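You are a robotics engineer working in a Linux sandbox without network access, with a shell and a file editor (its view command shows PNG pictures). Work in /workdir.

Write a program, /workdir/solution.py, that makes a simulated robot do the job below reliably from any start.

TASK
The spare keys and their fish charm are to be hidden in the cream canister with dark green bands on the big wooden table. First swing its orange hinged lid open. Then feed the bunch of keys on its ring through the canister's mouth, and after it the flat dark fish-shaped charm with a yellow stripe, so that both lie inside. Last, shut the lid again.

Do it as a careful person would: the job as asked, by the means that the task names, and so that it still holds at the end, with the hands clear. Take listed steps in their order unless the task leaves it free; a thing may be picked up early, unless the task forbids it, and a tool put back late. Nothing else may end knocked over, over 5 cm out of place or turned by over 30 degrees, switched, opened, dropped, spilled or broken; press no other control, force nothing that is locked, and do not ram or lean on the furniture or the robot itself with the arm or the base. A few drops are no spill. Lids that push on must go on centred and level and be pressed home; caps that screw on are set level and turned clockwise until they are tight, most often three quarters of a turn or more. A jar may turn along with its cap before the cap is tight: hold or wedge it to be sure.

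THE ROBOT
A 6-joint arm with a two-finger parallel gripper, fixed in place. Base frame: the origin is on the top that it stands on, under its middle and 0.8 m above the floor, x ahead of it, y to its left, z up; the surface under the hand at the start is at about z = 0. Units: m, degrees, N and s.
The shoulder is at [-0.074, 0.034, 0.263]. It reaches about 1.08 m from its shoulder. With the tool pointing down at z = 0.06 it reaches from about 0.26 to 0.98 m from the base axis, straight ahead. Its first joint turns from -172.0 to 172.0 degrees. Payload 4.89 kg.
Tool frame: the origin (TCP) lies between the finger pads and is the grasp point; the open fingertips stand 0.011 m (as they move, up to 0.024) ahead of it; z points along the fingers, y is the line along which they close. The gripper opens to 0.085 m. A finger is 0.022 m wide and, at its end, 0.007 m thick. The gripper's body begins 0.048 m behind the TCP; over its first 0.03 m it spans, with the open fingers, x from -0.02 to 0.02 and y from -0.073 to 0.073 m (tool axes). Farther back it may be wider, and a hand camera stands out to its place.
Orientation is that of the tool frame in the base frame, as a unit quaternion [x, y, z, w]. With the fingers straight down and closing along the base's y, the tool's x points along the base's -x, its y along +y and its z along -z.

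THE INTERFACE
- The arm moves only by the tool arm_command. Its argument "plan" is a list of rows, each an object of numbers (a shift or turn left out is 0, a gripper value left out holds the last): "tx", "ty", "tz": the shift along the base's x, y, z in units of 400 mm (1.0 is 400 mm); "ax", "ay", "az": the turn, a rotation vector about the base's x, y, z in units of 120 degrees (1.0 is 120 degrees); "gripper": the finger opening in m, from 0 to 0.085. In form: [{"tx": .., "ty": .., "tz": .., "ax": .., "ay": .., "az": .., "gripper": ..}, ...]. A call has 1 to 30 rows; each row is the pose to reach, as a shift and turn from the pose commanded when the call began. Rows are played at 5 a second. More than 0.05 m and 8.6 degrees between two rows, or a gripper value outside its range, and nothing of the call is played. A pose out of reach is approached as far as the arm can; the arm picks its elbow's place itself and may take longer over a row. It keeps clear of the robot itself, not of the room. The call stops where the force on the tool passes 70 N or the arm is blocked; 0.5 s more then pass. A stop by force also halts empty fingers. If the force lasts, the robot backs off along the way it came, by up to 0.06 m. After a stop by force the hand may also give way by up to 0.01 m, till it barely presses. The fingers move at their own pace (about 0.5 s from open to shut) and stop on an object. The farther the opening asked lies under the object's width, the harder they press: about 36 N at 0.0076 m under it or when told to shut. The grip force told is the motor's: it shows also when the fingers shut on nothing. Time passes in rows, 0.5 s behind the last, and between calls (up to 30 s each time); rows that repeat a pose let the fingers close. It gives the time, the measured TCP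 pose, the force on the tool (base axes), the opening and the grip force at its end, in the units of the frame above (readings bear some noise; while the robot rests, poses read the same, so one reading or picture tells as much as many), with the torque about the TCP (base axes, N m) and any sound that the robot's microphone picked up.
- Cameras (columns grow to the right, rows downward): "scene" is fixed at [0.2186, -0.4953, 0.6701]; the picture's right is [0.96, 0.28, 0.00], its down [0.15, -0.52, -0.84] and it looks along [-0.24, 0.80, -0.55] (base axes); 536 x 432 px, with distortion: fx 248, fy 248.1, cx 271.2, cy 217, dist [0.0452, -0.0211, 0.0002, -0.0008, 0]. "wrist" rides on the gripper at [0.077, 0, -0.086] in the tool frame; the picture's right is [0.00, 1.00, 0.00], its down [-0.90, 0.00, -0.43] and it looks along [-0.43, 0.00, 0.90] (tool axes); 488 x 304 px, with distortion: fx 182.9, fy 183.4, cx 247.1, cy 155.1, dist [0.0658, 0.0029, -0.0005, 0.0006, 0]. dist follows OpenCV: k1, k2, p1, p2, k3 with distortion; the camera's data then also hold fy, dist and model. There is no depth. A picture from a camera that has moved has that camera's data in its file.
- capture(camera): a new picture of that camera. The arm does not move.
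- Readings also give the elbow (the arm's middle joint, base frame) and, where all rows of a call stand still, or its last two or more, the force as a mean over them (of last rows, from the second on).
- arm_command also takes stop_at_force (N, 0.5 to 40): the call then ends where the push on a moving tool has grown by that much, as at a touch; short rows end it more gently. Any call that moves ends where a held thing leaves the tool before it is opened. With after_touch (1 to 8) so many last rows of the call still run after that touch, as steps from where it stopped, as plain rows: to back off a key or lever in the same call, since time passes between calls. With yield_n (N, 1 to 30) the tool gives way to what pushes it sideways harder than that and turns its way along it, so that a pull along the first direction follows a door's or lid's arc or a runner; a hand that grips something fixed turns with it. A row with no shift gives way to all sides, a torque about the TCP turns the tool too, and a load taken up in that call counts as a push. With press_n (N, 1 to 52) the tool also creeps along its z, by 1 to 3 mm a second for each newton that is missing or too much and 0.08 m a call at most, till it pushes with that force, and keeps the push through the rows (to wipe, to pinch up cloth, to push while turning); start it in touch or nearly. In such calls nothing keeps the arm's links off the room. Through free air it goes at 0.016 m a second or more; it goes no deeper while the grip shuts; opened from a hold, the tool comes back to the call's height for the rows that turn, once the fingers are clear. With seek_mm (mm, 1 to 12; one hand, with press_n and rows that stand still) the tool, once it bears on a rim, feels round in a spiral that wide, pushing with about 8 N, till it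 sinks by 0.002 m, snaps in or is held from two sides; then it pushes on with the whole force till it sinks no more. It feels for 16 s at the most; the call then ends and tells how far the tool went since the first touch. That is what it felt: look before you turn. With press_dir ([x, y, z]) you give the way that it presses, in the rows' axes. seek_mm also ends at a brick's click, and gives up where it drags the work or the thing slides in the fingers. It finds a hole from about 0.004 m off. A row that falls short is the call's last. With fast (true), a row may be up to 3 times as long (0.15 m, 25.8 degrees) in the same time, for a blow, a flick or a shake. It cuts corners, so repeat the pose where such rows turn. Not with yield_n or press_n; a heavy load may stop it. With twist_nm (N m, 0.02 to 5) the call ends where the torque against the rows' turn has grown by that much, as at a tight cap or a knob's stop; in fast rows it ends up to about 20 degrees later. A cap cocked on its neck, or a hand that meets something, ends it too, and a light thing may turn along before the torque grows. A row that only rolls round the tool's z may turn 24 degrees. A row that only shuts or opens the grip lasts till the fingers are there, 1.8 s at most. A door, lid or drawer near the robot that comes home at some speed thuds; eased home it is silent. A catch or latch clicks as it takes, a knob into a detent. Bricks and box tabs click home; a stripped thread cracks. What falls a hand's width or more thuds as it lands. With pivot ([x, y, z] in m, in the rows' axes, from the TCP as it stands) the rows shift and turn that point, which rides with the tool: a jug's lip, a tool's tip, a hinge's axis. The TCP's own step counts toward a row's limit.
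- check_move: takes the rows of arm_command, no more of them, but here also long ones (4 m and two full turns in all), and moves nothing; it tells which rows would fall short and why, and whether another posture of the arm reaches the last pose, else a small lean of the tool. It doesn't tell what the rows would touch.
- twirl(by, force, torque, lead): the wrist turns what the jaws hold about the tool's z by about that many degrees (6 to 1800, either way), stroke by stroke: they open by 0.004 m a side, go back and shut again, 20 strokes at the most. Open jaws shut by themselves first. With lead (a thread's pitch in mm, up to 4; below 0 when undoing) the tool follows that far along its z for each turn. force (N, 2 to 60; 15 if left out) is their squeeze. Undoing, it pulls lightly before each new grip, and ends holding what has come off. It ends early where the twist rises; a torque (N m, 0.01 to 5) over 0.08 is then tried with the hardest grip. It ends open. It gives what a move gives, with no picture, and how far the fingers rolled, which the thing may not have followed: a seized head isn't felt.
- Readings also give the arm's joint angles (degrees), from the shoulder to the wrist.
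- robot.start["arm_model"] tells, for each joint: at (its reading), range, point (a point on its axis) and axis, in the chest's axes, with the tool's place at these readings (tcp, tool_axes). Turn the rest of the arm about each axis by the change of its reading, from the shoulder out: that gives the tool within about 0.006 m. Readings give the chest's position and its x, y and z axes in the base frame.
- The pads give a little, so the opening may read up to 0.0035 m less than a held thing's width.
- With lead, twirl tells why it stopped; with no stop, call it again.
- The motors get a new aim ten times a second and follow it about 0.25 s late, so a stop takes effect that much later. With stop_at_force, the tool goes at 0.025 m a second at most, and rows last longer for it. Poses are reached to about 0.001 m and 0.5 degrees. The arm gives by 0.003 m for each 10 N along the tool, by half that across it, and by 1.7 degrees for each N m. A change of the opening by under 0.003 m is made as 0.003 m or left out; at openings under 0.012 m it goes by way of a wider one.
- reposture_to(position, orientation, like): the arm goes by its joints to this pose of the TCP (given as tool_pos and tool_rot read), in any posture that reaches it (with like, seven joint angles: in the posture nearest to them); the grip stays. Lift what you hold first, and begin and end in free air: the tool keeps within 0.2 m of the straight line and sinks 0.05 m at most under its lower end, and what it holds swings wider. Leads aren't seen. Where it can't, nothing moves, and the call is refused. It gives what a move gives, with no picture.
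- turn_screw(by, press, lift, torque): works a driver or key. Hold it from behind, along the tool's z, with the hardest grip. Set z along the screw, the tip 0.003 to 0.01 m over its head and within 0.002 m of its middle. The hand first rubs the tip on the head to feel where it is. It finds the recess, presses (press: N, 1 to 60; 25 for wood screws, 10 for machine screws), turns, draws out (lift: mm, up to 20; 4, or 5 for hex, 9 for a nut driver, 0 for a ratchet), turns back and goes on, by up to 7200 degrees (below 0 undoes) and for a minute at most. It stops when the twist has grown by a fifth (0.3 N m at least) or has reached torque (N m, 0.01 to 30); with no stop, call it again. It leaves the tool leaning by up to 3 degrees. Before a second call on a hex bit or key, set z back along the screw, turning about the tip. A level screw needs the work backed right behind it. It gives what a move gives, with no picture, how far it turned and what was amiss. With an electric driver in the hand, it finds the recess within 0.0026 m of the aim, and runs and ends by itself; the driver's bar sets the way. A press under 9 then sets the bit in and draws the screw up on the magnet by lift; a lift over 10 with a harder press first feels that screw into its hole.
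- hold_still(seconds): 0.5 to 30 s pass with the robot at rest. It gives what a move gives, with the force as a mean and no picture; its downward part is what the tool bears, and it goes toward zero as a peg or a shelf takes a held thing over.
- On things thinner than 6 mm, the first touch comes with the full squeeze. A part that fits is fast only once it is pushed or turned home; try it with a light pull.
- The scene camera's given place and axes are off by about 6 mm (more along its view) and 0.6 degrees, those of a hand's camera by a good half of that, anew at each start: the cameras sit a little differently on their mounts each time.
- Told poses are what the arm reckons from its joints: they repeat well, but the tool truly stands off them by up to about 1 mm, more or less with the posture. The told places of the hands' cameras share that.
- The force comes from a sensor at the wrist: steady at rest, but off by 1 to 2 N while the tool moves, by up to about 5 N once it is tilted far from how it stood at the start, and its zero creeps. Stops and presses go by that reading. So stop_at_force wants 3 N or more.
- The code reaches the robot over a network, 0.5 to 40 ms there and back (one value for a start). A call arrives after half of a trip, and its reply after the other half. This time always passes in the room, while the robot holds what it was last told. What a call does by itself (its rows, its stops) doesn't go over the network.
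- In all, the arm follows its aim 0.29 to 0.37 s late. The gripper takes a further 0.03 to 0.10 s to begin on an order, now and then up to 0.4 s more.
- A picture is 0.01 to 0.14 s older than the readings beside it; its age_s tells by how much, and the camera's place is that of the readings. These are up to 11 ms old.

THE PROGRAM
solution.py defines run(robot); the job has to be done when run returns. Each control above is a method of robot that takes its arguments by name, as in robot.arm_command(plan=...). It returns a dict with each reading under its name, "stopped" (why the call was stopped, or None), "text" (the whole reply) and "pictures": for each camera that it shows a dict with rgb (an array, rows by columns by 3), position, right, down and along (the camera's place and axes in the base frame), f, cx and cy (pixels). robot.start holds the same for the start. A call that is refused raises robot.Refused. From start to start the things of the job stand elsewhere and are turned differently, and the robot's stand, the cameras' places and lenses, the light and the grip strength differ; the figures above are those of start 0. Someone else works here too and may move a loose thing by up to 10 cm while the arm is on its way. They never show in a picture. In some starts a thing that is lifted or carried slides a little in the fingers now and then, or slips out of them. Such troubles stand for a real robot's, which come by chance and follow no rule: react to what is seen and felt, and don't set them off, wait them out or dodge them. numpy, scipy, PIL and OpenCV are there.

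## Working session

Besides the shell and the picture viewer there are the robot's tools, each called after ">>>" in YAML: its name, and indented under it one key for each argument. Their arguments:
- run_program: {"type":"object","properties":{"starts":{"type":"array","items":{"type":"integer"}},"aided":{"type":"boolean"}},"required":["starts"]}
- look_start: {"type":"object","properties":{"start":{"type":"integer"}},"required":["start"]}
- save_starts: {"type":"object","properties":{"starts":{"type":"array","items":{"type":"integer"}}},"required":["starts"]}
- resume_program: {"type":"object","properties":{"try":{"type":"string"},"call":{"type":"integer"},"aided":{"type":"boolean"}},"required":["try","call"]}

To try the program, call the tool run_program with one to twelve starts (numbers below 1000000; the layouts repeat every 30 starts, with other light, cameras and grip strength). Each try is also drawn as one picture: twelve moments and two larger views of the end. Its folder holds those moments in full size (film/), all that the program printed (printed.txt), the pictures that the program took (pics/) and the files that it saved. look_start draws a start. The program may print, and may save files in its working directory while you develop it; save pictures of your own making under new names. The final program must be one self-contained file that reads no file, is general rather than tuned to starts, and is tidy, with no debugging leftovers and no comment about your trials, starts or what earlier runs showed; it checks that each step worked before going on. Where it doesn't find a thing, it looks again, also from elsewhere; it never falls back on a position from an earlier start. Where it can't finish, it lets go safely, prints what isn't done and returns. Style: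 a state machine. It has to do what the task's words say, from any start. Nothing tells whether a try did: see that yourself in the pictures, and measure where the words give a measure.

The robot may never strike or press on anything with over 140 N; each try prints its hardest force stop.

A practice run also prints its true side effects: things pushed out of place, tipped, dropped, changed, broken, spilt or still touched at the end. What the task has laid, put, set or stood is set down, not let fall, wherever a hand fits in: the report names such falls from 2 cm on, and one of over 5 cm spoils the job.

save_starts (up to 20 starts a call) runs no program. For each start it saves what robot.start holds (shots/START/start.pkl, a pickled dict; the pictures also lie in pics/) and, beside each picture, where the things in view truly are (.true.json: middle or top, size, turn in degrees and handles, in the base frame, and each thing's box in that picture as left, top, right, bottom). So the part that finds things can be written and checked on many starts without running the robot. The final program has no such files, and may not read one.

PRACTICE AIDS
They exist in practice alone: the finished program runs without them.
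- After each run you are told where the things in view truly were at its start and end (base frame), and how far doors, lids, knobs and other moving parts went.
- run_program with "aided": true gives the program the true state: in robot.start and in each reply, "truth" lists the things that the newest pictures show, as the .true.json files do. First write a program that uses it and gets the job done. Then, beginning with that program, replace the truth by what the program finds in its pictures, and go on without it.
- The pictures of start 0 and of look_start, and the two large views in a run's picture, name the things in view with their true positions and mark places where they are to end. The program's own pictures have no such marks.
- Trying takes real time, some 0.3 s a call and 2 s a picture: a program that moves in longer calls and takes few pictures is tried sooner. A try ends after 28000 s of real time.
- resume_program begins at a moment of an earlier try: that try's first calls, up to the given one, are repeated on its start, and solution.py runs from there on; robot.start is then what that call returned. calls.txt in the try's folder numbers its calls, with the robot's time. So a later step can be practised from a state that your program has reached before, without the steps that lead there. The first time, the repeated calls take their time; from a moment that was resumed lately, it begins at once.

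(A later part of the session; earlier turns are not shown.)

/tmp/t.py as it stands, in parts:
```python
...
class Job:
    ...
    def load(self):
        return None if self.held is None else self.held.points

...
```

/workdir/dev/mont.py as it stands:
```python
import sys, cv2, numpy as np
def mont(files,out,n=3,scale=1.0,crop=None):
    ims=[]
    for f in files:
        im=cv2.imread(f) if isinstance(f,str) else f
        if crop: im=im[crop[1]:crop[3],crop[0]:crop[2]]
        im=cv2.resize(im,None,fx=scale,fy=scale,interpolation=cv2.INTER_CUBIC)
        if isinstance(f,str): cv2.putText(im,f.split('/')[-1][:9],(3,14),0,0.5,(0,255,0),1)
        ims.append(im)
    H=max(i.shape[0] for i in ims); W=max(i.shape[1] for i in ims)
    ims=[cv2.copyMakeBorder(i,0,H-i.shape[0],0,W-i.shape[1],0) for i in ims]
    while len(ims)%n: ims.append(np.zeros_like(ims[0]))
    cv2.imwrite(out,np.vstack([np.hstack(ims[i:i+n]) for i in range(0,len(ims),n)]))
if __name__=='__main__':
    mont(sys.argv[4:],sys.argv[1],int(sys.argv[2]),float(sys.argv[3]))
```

View /workdir/pics/inside.png

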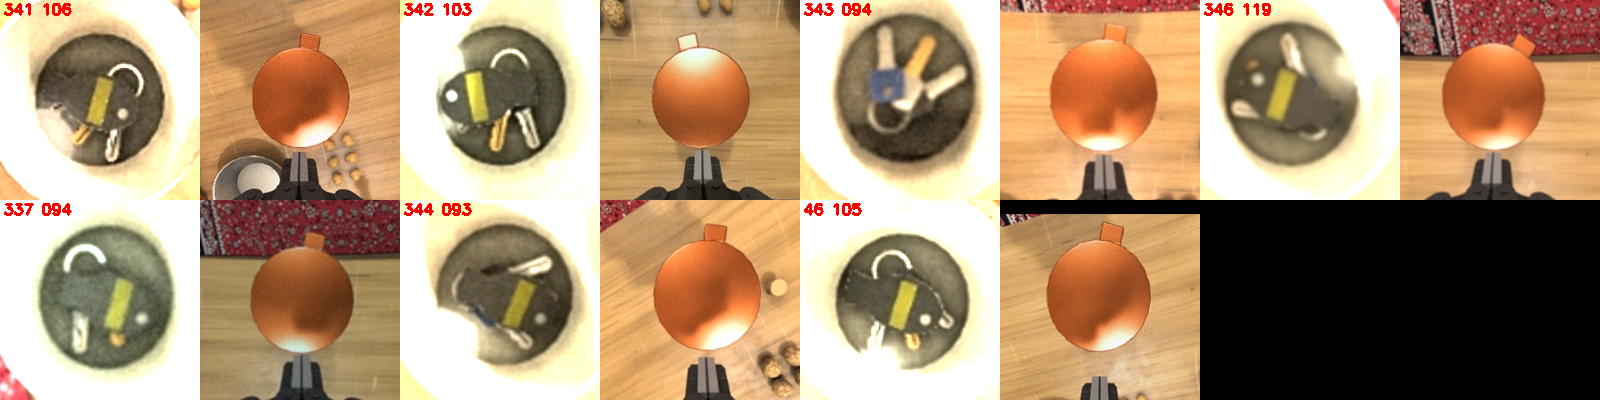

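>>> run_program:
  starts: [348,349,350,351,352,353,354,355,356,357,358,359]

```text
start 348: the program ran to its end; ended at 211 s after 85 calls; force stops 0; side effects: none; picture: runs/042_start348/film.png
truly, at the start (base frame, m): tea canister lid middle [0.638, 0.49, 0.134], turned to -0.0 degrees (shut 0.0, open 110.0); bunch of keys middle [0.421, 0.523, 0.003], turned -45.0 degrees; tea canister middle [0.637, 0.49, 0.065], turned 112.0 degrees; fish magnet middle [0.702, 0.632, 0.003], turned -135.0 degrees; cork middle [0.389, 0.431, 0.015], turned -135.0 degrees; walnut middle [0.318, 0.53, 0.016], turned -142.0 degrees; walnut middle [0.348, 0.561, 0.016], turned 168.0 degrees; pomegranate middle [0.177, 0.43, 0.034], turned -66.0 degrees
truly, at the end (base frame, m): tea canister lid middle [0.638, 0.491, 0.134], turned to -0.0 degrees (shut 0.0, open 110.0); tea canister middle [0.637, 0.491, 0.065], turned 113.0 degrees; cork middle [0.389, 0.431, 0.015], turned -135.0 degrees; walnut middle [0.348, 0.561, 0.016], turned 168.0 degrees; shelled walnut middle [0.431, 0.671, 0.006], turned -135.0 degrees; shelled walnut middle [0.457, 0.697, 0.006], turned -135.0 degrees; walnut middle [0.318, 0.53, 0.016], turned -142.0 degrees; shelled walnut middle [0.406, 0.697, 0.006], turned -135.0 degrees; walnut middle [0.317, 0.593, 0.016], turned 35.0 degrees; shelled walnut middle [0.431, 0.722, 0.006], turned -135.0 degrees; walnut middle [0.287, 0.563, 0.015], turned 58.0 degrees; shelled walnut middle [0.38, 0.722, 0.006], turned -135.0 degrees; shelled walnut middle [0.406, 0.748, 0.006], turned -135.0 degrees; steel catch bowl middle [0.537, 0.834, 0.023], turned 149.0 degrees; brass pestle middle [0.308, 0.774, 0.075], turned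 -135.0 degrees
truly, parts that move: tea canister lid turns from 0 (shut) to 110 (open) degrees: -0 at the start, -0 to 105.8 on the way, -0 at the end

start 349: the program ran to its end; ended at 205 s after 87 calls; force stops 0; side effects: none; picture: runs/042_start349/film.png
truly, at the start (base frame, m): tea canister lid middle [0.431, 0.47, 0.134], turned to -0.0 degrees (shut 0.0, open 110.0); bunch of keys middle [0.391, 0.285, 0.003], turned -36.0 degrees; tea canister middle [0.431, 0.471, 0.065], turned -21.0 degrees; fish magnet middle [0.667, 0.596, 0.003], turned -135.0 degrees; cork middle [0.353, 0.396, 0.015], turned -135.0 degrees
truly, at the end (base frame, m): tea canister lid middle [0.443, 0.396, 0.134], turned to -0.0 degrees (shut 0.0, open 110.0); tea canister middle [0.443, 0.397, 0.065], turned -21.0 degrees; cork middle [0.353, 0.396, 0.015], turned -135.0 degrees; walnut middle [0.313, 0.526, 0.016], turned 168.0 degrees; walnut middle [0.282, 0.495, 0.016], turned -142.0 degrees; walnut middle [0.282, 0.558, 0.016], turned 35.0 degrees; shelled walnut middle [0.396, 0.636, 0.006], turned -135.0 degrees; walnut middle [0.251, 0.527, 0.015], turned 58.0 degrees; shelled walnut middle [0.421, 0.662, 0.006], turned -135.0 degrees; shelled walnut middle [0.37, 0.662, 0.006], turned -135.0 degrees; shelled walnut middle [0.396, 0.687, 0.006], turned -135.0 degrees; shelled walnut middle [0.345, 0.687, 0.006], turned -135.0 degrees; shelled walnut middle [0.37, 0.713, 0.006], turned -135.0 degrees; pomegranate middle [0.142, 0.395, 0.034], turned -66.0 degrees; brass pestle middle [0.272, 0.739, 0.075], turned -135.0 degrees; steel catch bowl middle [0.502, 0.799, 0.023], turned 149.0 degrees
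truly, parts that move: tea canister lid turns from 0 (shut) to 110 (open) degrees: -0 at the start, -0 to 104.4 on the way, -0 at the end
LIFT_LID: the canister is not where it was

start 350: the program ran to its end; ended at 198 s after 84 calls; force stops 0; side effects: none; picture: runs/042_start350/film.png
truly, at the start (base frame, m): tea canister lid middle [0.659, 0.098, 0.134], turned to -0.0 degrees (shut 0.0, open 110.0); bunch of keys middle [0.345, 0.046, 0.003], turned 166.0 degrees; tea canister middle [0.659, 0.097, 0.065], turned -169.0 degrees; fish magnet middle [0.843, 0.0, 0.003], turned 180.0 degrees; cork middle [0.48, 0.08, 0.015], turned 180.0 degrees; walnut middle [0.5, 0.2, 0.016], turned 173.0 degrees; walnut middle [0.543, 0.2, 0.016], turned 123.0 degrees; pomegranate middle [0.33, 0.229, 0.034], turned -111.0 degrees; walnut middle [0.5, 0.245, 0.015], turned 13.0 degrees; walnut middle [0.543, 0.245, 0.016], turned -10.0 degrees
truly, at the end (base frame, m): tea canister lid middle [0.658, 0.099, 0.134], turned to -0.0 degrees (shut 0.0, open 110.0); tea canister middle [0.658, 0.098, 0.065], turned -170.0 degrees; cork middle [0.48, 0.08, 0.015], turned 180.0 degrees; shelled walnut middle [0.68, 0.22, 0.006], turned 180.0 degrees; walnut middle [0.543, 0.2, 0.016], turned 123.0 degrees; shelled walnut middle [0.716, 0.22, 0.006], turned 180.0 degrees; walnut middle [0.5, 0.2, 0.016], turned 173.0 degrees; shelled walnut middle [0.68, 0.256, 0.006], turned -180.0 degrees; shelled walnut middle [0.716, 0.256, 0.006], turned 180.0 degrees; walnut middle [0.543, 0.245, 0.016], turned -10.0 degrees; walnut middle [0.5, 0.245, 0.015], turned 13.0 degrees; steel catch bowl middle [0.87, 0.26, 0.023], turned 104.0 degrees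; brass pestle middle [0.665, 0.38, 0.075], turned -180.0 degrees; pomegranate middle [0.33, 0.229, 0.034], turned -111.0 degrees; ripe tomato middle [1.003, 0.2, 0.023], turned 164.0 degrees
truly, parts that move: tea canister lid turns from 0 (shut) to 110 (open) degrees: -0 at the start, -0 to 105.4 on the way, -0 at the end

start 351: the program ran to its end; ended at 192 s after 85 calls; force stops 0; side effects: none; picture: runs/042_start351/film.png
truly, at the start (base frame, m): tea canister lid middle [0.079, 0.716, 0.134], turned to -0.0 degrees (shut 0.0, open 110.0); bunch of keys middle [0.049, 0.444, 0.003], turned -91.0 degrees; tea canister middle [0.08, 0.716, 0.065], turned -107.0 degrees; fish magnet middle [0.0, 0.843, 0.003], turned -90.0 degrees; cork middle [-0.08, 0.48, 0.015], turned -90.0 degrees
truly, at the end (base frame, m): tea canister lid middle [0.081, 0.717, 0.134], turned to -0.0 degrees (shut 0.0, open 110.0); tea canister middle [0.082, 0.717, 0.065], turned -107.0 degrees; cork middle [-0.08, 0.48, 0.015], turned -90.0 degrees; walnut middle [-0.2, 0.543, 0.016], turned -147.0 degrees; walnut middle [-0.2, 0.5, 0.016], turned -97.0 degrees; shelled walnut middle [-0.256, 0.716, 0.006], turned -90.0 degrees
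truly, parts that move: tea canister lid turns from 0 (shut) to 110 (open) degrees: -0 at the start, -0 to 105.8 on the way, -0 at the end

start 352: the program ran to its end; ended at 201 s after 84 calls; force stops 0; side effects: none; picture: runs/042_start352/film.png
truly, at the start (base frame, m): tea canister lid middle [0.471, 0.565, 0.134], turned to -0.0 degrees (shut 0.0, open 110.0); bunch of keys middle [0.676, 0.472, 0.003], turned -151.0 degrees; tea canister middle [0.472, 0.566, 0.065], turned -43.0 degrees; fish magnet middle [0.667, 0.596, 0.003], turned -135.0 degrees; cork middle [0.353, 0.396, 0.015], turned -135.0 degrees; walnut middle [0.313, 0.526, 0.016], turned 168.0 degrees; walnut middle [0.282, 0.495, 0.016], turned -142.0 degrees
truly, at the end (base frame, m): tea canister lid middle [0.473, 0.564, 0.134], turned to -0.0 degrees (shut 0.0, open 110.0); tea canister middle [0.473, 0.565, 0.065], turned -42.0 degrees; shelled walnut middle [0.421, 0.662, 0.006], turned -135.0 degrees; shelled walnut middle [0.396, 0.636, 0.006], turned -135.0 degrees; shelled walnut middle [0.396, 0.687, 0.006], turned -135.0 degrees; shelled walnut middle [0.37, 0.662, 0.006], turned -135.0 degrees; shelled walnut middle [0.37, 0.713, 0.006], turned -135.0 degrees; steel catch bowl middle [0.502, 0.799, 0.023], turned 149.0 degrees; shelled walnut middle [0.345, 0.687, 0.006], turned -135.0 degrees; walnut middle [0.313, 0.526, 0.016], turned 168.0 degrees; walnut middle [0.282, 0.558, 0.016], turned 35.0 degrees; brass pestle middle [0.272, 0.739, 0.075], turned -135.0 degrees; walnut middle [0.282, 0.495, 0.016], turned -142.0 degrees; cork middle [0.353, 0.396, 0.015], turned -135.0 degrees; walnut middle [0.251, 0.527, 0.015], turned 58.0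 degrees; ripe tomato middle [0.638, 0.851, 0.023], turned -151.0 degrees
truly, parts that move: tea canister lid turns from 0 (shut) to 110 (open) degrees: -0 at the start, -0 to 105.9 on the way, -0 at the end

start 353: the program ran to its end; ended at 211 s after 98 calls; force stops 0; side effects: none; picture: runs/042_start353/film.png
truly, at the start (base frame, m): tea canister lid middle [0.616, 0.018, 0.134], turned to -0.0 degrees (shut 0.0, open 110.0); bunch of keys middle [0.384, -0.138, 0.003], turned 74.0 degrees; tea canister middle [0.616, 0.019, 0.065], turned -2.0 degrees; fish magnet middle [0.793, -0.05, 0.003], turned 180.0 degrees; brass pestle middle [0.615, 0.33, 0.075], turned -180.0 degrees
truly, at the end (base frame, m): tea canister lid middle [0.615, 0.018, 0.134], turned to -0.0 degrees (shut 0.0, open 110.0); tea canister middle [0.615, 0.019, 0.065], turned -3.0 degrees; shelled walnut middle [0.666, 0.17, 0.006], turned 180.0 degrees; walnut middle [0.493, 0.15, 0.016], turned 123.0 degrees; walnut middle [0.493, 0.195, 0.016], turned -10.0 degrees; walnut middle [0.45, 0.15, 0.016], turned 173.0 degrees; cork middle [0.43, 0.03, 0.015], turned 180.0 degrees; walnut middle [0.45, 0.195, 0.015], turned 13.0 degrees; brass pestle middle [0.615, 0.33, 0.075], turned -180.0 degrees; steel catch bowl middle [0.82, 0.21, 0.023], turned 104.0 degrees; brass mortar middle [0.51, 0.39, 0.031], turned -180.0 degrees; pomegranate middle [0.28, 0.179, 0.034], turned -111.0 degrees; ripe tomato middle [0.953, 0.15, 0.023], turned 164.0 degrees; ripe tomato middle [0.953, 0.219, 0.024], turned 139.0 degrees; pomegranate middle [0.281, 0.269, 0.034], turned 36.0 degrees
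truly, parts that move: tea canister lid turns from 0 (shut) to 110 (open) degrees: -0 at the start, -0 to 105.2 on the way, -0 at the end
PICK: the fingers missed the bunch of keys

start 354: the program ran to its end; ended at 235 s after 102 calls; force stops 0; side effects: none; picture: runs/042_start354/film.png
truly, at the start (base frame, m): tea canister lid middle [-0.013, 0.773, 0.134], turned to -0.0 degrees (shut 0.0, open 110.0); bunch of keys middle [0.104, 0.493, 0.003], turned -46.0 degrees; tea canister middle [-0.013, 0.774, 0.065], turned -4.0 degrees; fish magnet middle [0.05, 0.893, 0.003], turned -90.0 degrees
truly, at the end (base frame, m): tea canister lid middle [-0.012, 0.774, 0.134], turned to -0.0 degrees (shut 0.0, open 110.0); tea canister middle [-0.012, 0.775, 0.065], turned -4.0 degrees; shelled walnut middle [-0.17, 0.766, 0.006], turned -90.0 degrees; shelled walnut middle [-0.17, 0.73, 0.006], turned -90.0 degrees; shelled walnut middle [-0.206, 0.766, 0.006], turned -90.0 degrees; steel catch bowl middle [-0.21, 0.92, 0.023], turned -166.0 degrees; shelled walnut middle [-0.206, 0.73, 0.006], turned -90.0 degrees; shelled walnut middle [-0.242, 0.766, 0.006], turned -90.0 degrees; shelled walnut middle [-0.242, 0.73, 0.006], turned -90.0 degrees; cork middle [-0.03, 0.53, 0.015], turned -90.0 degrees; ripe tomato middle [-0.219, 1.053, 0.024], turned -131.0 degrees; brass pestle middle [-0.33, 0.715, 0.075], turned -90.0 degrees; ripe tomato middle [-0.15, 1.119, 0.024], turned -80.0 degrees
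truly, parts that move: tea canister lid turns from 0 (shut) to 110 (open) degrees: -0 at the start, -0 to 105 on the way, -0 at the end

start 355: the program ran to its end; ended at 222 s after 100 calls; force stops 0; side effects: none; picture: runs/042_start355/film.png
truly, at the start (base frame, m): tea canister lid middle [0.426, 0.516, 0.134], turned to -0.0 degrees (shut 0.0, open 110.0); bunch of keys middle [0.23, 0.342, 0.003], turned 107.0 degrees; tea canister middle [0.426, 0.515, 0.065], turned 144.0 degrees; fish magnet middle [0.632, 0.632, 0.003], turned -135.0 degrees
truly, at the end (base frame, m): tea canister lid middle [0.423, 0.519, 0.134], turned to -0.0 degrees (shut 0.0, open 110.0); tea canister middle [0.423, 0.519, 0.065], turned 148.0 degrees; cork middle [0.318, 0.431, 0.015], turned -135.0 degrees; walnut middle [0.277, 0.561, 0.016], turned 168.0 degrees; walnut middle [0.247, 0.53, 0.016], turned -142.0 degrees; walnut middle [0.246, 0.593, 0.016], turned 35.0 degrees; walnut middle [0.216, 0.563, 0.015], turned 58.0 degrees; shelled walnut middle [0.36, 0.672, 0.006], turned -135.0 degrees; shelled walnut middle [0.386, 0.697, 0.006], turned -135.0 degrees; shelled walnut middle [0.335, 0.697, 0.006], turned -135.0 degrees; shelled walnut middle [0.36, 0.722, 0.006], turned -135.0 degrees; shelled walnut middle [0.309, 0.722, 0.006], turned -135.0 degrees; pomegranate middle [0.106, 0.43, 0.034], turned -66.0 degrees; shelled walnut middle [0.335, 0.748, 0.006], turned -135.0 degrees; brass pestle middle [0.237, 0.774, 0.075], turned -135.0 degrees; pomegranate middle [0.044, 0.495, 0.034], turned 81.0 degrees
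truly, parts that move: tea canister lid turns from 0 (shut) to 110 (open) degrees: -0 at the start, -0 to 107.1 on the way, -0 at the end
PICK: the fingers missed the bunch of keys

start 356: the program ran to its end; ended at 214 s after 87 calls; force stops 0; side effects: none; picture: runs/042_start356/film.png
truly, at the start (base frame, m): tea canister lid middle [0.036, 0.712, 0.134], turned to -0.0 degrees (shut 0.0, open 110.0); bunch of keys middle [0.045, 0.444, 0.003], turned -54.0 degrees; tea canister middle [0.036, 0.711, 0.065], turned 170.0 degrees; fish magnet middle [0.0, 0.843, 0.003], turned -90.0 degrees; walnut middle [-0.2, 0.543, 0.016], turned -147.0 degrees; walnut middle [-0.2, 0.5, 0.016], turned -97.0 degrees; walnut middle [-0.245, 0.544, 0.016], turned 80.0 degrees; cork middle [-0.08, 0.48, 0.015], turned -90.0 degrees; walnut middle [-0.245, 0.501, 0.015], turned 103.0 degrees; shelled walnut middle [-0.22, 0.68, 0.006], turned -90.0 degrees; brass pestle middle [-0.38, 0.665, 0.075], turned -90.0 degrees; pomegranate middle [-0.229, 0.33, 0.034], turned -21.0 degrees; shelled walnut middle [-0.256, 0.68, 0.006], turned -90.0 degrees; shelled walnut middle [-0.22, 0.716, 0.006], turned -90.0 degrees; shelled walnut middle [-0.292, 0.68, 0.006], turned -90.0 degrees; shelled walnut middle [-0.256, 0.716, 0.006], turned -90.0 degrees
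truly, at the end (base frame, m): tea canister lid middle [0.037, 0.711, 0.134], turned to -0.0 degrees (shut 0.0, open 110.0); tea canister middle [0.037, 0.71, 0.065], turned 169.0 degrees; cork middle [-0.08, 0.48, 0.015], turned -90.0 degrees; walnut middle [-0.2, 0.543, 0.016], turned -147.0 degrees; shelled walnut middle [-0.22, 0.68, 0.006], turned -90.0 degrees; shelled walnut middle [-0.22, 0.716, 0.006], turned -90.0 degrees; walnut middle [-0.2, 0.5, 0.016], turned -97.0 degrees; shelled walnut middle [-0.256, 0.68, 0.006], turned -90.0 degrees; walnut middle [-0.245, 0.544, 0.016], turned 80.0 degrees; shelled walnut middle [-0.256, 0.716, 0.006], turned -90.0 degrees; walnut middle [-0.245, 0.501, 0.015], turned 103.0 degrees; shelled walnut middle [-0.292, 0.68, 0.006], turned -90.0 degrees; shelled walnut middle [-0.292, 0.716, 0.006], turned -90.0 degrees; steel catch bowl middle [-0.26, 0.87, 0.023], turned -166.0 degrees
truly, parts that move: tea canister lid turns from 0 (shut) to 110 (open) degrees: -0 at the start, -0 to 105.1 on the way, -0 at the end

start 357: the program ran to its end; ended at 255 s after 107 calls; force stops 0; side effects: none; picture: runs/042_start357/film.png
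truly, at the start (base frame, m): tea canister lid middle [0.113, 0.873, 0.134], turned to -0.0 degrees (shut 0.0, open 110.0); bunch of keys middle [0.052, 0.734, 0.003], turned 117.0 degrees; tea canister middle [0.114, 0.873, 0.065], turned -116.0 degrees
truly, at the end (base frame, m): tea canister lid middle [0.113, 0.875, 0.134], turned to -0.0 degrees (shut 0.0, open 110.0); tea canister middle [0.114, 0.874, 0.065], turned -117.0 degrees; cork middle [-0.03, 0.63, 0.015], turned -90.0 degrees; walnut middle [-0.15, 0.693, 0.016], turned -147.0 degrees
truly, parts that move: tea canister lid turns from 0 (shut) to 110 (open) degrees: -0 at the start, -0 to 106.8 on the way, -0 at the end
CHECK_CANISTER: the canister does not show clearly

start 358: the program ran to its end; ended at 265 s after 110 calls; force stops 0; side effects: none; picture: runs/042_start358/film.png
truly, at the start (base frame, m): tea canister lid middle [0.489, 0.48, 0.134], turned to -0.0 degrees (shut 0.0, open 110.0); bunch of keys middle [0.322, 0.319, 0.003], turned -21.0 degrees; tea canister middle [0.49, 0.479, 0.065], turned -140.0 degrees; fish magnet middle [0.561, 0.561, 0.003], turned -135.0 degrees
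truly, at the end (base frame, m): tea canister lid middle [0.49, 0.48, 0.134], turned to -0.0 degrees (shut 0.0, open 110.0); tea canister middle [0.49, 0.479, 0.065], turned -141.0 degrees; cork middle [0.247, 0.361, 0.015], turned -135.0 degrees; shelled walnut middle [0.315, 0.626, 0.006], turned -135.0 degrees; shelled walnut middle [0.29, 0.601, 0.006], turned -135.0 degrees; walnut middle [0.207, 0.49, 0.016], turned 168.0 degrees; shelled walnut middle [0.29, 0.652, 0.006], turned -135.0 degrees; shelled walnut middle [0.264, 0.626, 0.006], turned -135.0 degrees; walnut middle [0.176, 0.459, 0.016], turned -142.0 degrees; steel catch bowl middle [0.396, 0.764, 0.023], turned 149.0 degrees; walnut middle [0.176, 0.522, 0.016], turned 35.0 degrees; shelled walnut middle [0.264, 0.677, 0.006], turned -135.0 degrees; shelled walnut middle [0.239, 0.652, 0.006], turned -135.0 degrees; walnut middle [0.145, 0.492, 0.015], turned 58.0 degrees; ripe tomato middle [0.532, 0.816, 0.023], turned -151.0 degrees
truly, parts that move: tea canister lid turns from 0 (shut) to 110 (open) degrees: -0 at the start, -0 to 106.7 on the way, -0 at the end

start 359: the program ran to its end; ended at 208 s after 89 calls; force stops 0; side effects: none; picture: runs/042_start359/film.png
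truly, at the start (base frame, m): tea canister lid middle [0.41, 0.338, 0.134], turned to -0.0 degrees (shut 0.0, open 110.0); bunch of keys middle [0.178, 0.366, 0.003], turned 48.0 degrees; tea canister middle [0.411, 0.339, 0.065], turned -70.0 degrees; fish magnet middle [0.596, 0.596, 0.003], turned -135.0 degrees; walnut middle [0.212, 0.495, 0.016], turned -142.0 degrees; walnut middle [0.181, 0.527, 0.015], turned 58.0 degrees; pomegranate middle [0.071, 0.395, 0.034], turned -66.0 degrees; walnut middle [0.242, 0.525, 0.016], turned 168.0 degrees; walnut middle [0.211, 0.557, 0.016], turned 35.0 degrees; pomegranate middle [0.009, 0.459, 0.034], turned 81.0 degrees; cork middle [0.283, 0.396, 0.015], turned -135.0 degrees; pomegranate middle [0.01, 0.334, 0.035], turned 5.0 degrees; brass pestle middle [0.202, 0.739, 0.075], turned -135.0 degrees; shelled walnut middle [0.325, 0.636, 0.006], turned -135.0 degrees; brass mortar middle [0.085, 0.707, 0.031], turned -135.0 degrees; shelled walnut middle [0.3, 0.662, 0.006], turned -135.0 degrees
truly, at the end (base frame, m): tea canister lid middle [0.464, 0.417, 0.134], turned to -0.0 degrees (shut 0.0, open 110.0); tea canister middle [0.465, 0.417, 0.065], turned -69.0 degrees; cork middle [0.283, 0.396, 0.015], turned -135.0 degrees; shelled walnut middle [0.325, 0.636, 0.006], turned -135.0 degrees; walnut middle [0.242, 0.525, 0.016], turned 168.0 degrees; shelled walnut middle [0.35, 0.662, 0.006], turned -135.0 degrees; walnut middle [0.212, 0.495, 0.016], turned -142.0 degrees; shelled walnut middle [0.3, 0.662, 0.006], turned -135.0 degrees; shelled walnut middle [0.325, 0.687, 0.006], turned -135.0 degrees; walnut middle [0.211, 0.557, 0.016], turned 35.0 degrees; walnut middle [0.181, 0.527, 0.015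], turned 58.0 degrees; shelled walnut middle [0.274, 0.687, 0.006], turned -135.0 degrees; shelled walnut middle [0.3, 0.712, 0.006], turned -135.0 degrees; steel catch bowl middle [0.431, 0.799, 0.023], turned 149.0 degrees
truly, parts that move: tea canister lid turns from 0 (shut) to 110 (open) degrees: -0 at the start, -0 to 106.3 on the way, -0 at the end
LIFT_LID: the canister is not where it was
```

```bash
cd /workdir; python3 dev/inside.py 042
```

```text
(no output)
```

View /workdir/pics/inside.png

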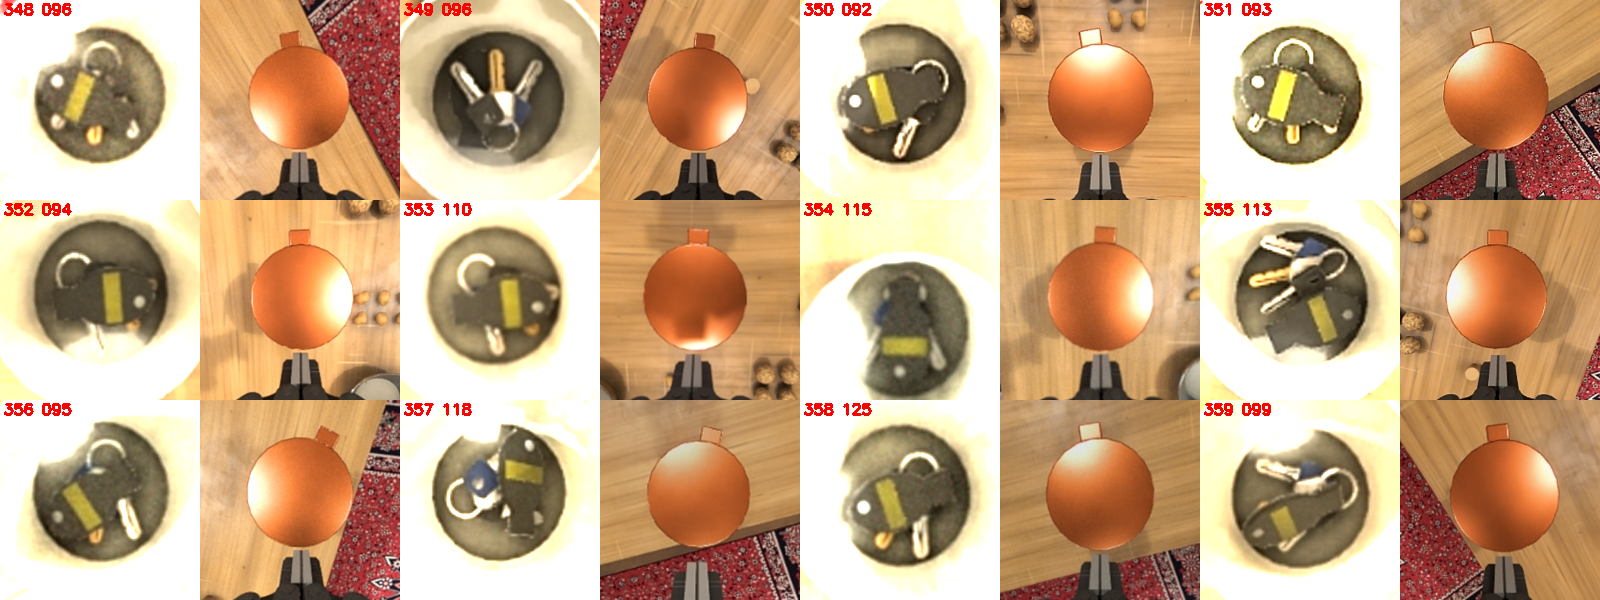

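```bash
cd /workdir; cat > dev/zoom_in.py <<'E'
# all pictures straight through the mouth of a run, enlarged
import sys,glob,json,cv2,numpy as np
sys.argv,runs=sys.argv[:1],sys.argv[1:]
sys.path.insert(0,'/workdir/dev'); from mont import mont
ims=[]
for run in runs:
    F=sorted(glob.glob(f'/workdir/runs/{run}/pics/*wrist.png')); J=[json.load(open(f[:-3]+'json')) for f in F]; top=np.array(J[-1]['position'])
    for f,j in [(f,j) for f,j in zip(F[:-3],J[:-3]) if abs(j['position'][2]-0.3)<0.004 and np.linalg.norm(np.array(j['position'][:2])-top[:2])<0.06][-2:]:
        e=np.array(j['position']); im=cv2.imread(f); q=np.array([j['right'],j['down'],j['along']])@(np.array([(e[0]+top[0])/2,(e[1]+top[1])/2,0.01])-e)
        c=np.array([j['cx']+j['f']*q[0]/q[2],j['cy']+j['f']*q[1]/q[2]]); s=360/(2*j['f']*0.06/q[2])
        a=cv2.warpAffine(im,np.float32([[s,0,180-s*c[0]],[0,s,180-s*c[1]]]),(360,360),flags=cv2.INTER_CUBIC)
        a=np.uint8(np.clip(a*(130/np.median(a[110:250,110:250])),0,255)); cv2.putText(a,run[-3:]+' '+f[-13:-10],(3,16),0,0.6,(0,0,255),2); ims.append(a)
mont(ims,'/workdir/pics/z.png',min(4,len(ims)))
E
python3 dev/zoom_in.py 042_start349 039_start343
```

```text
(no output)
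```

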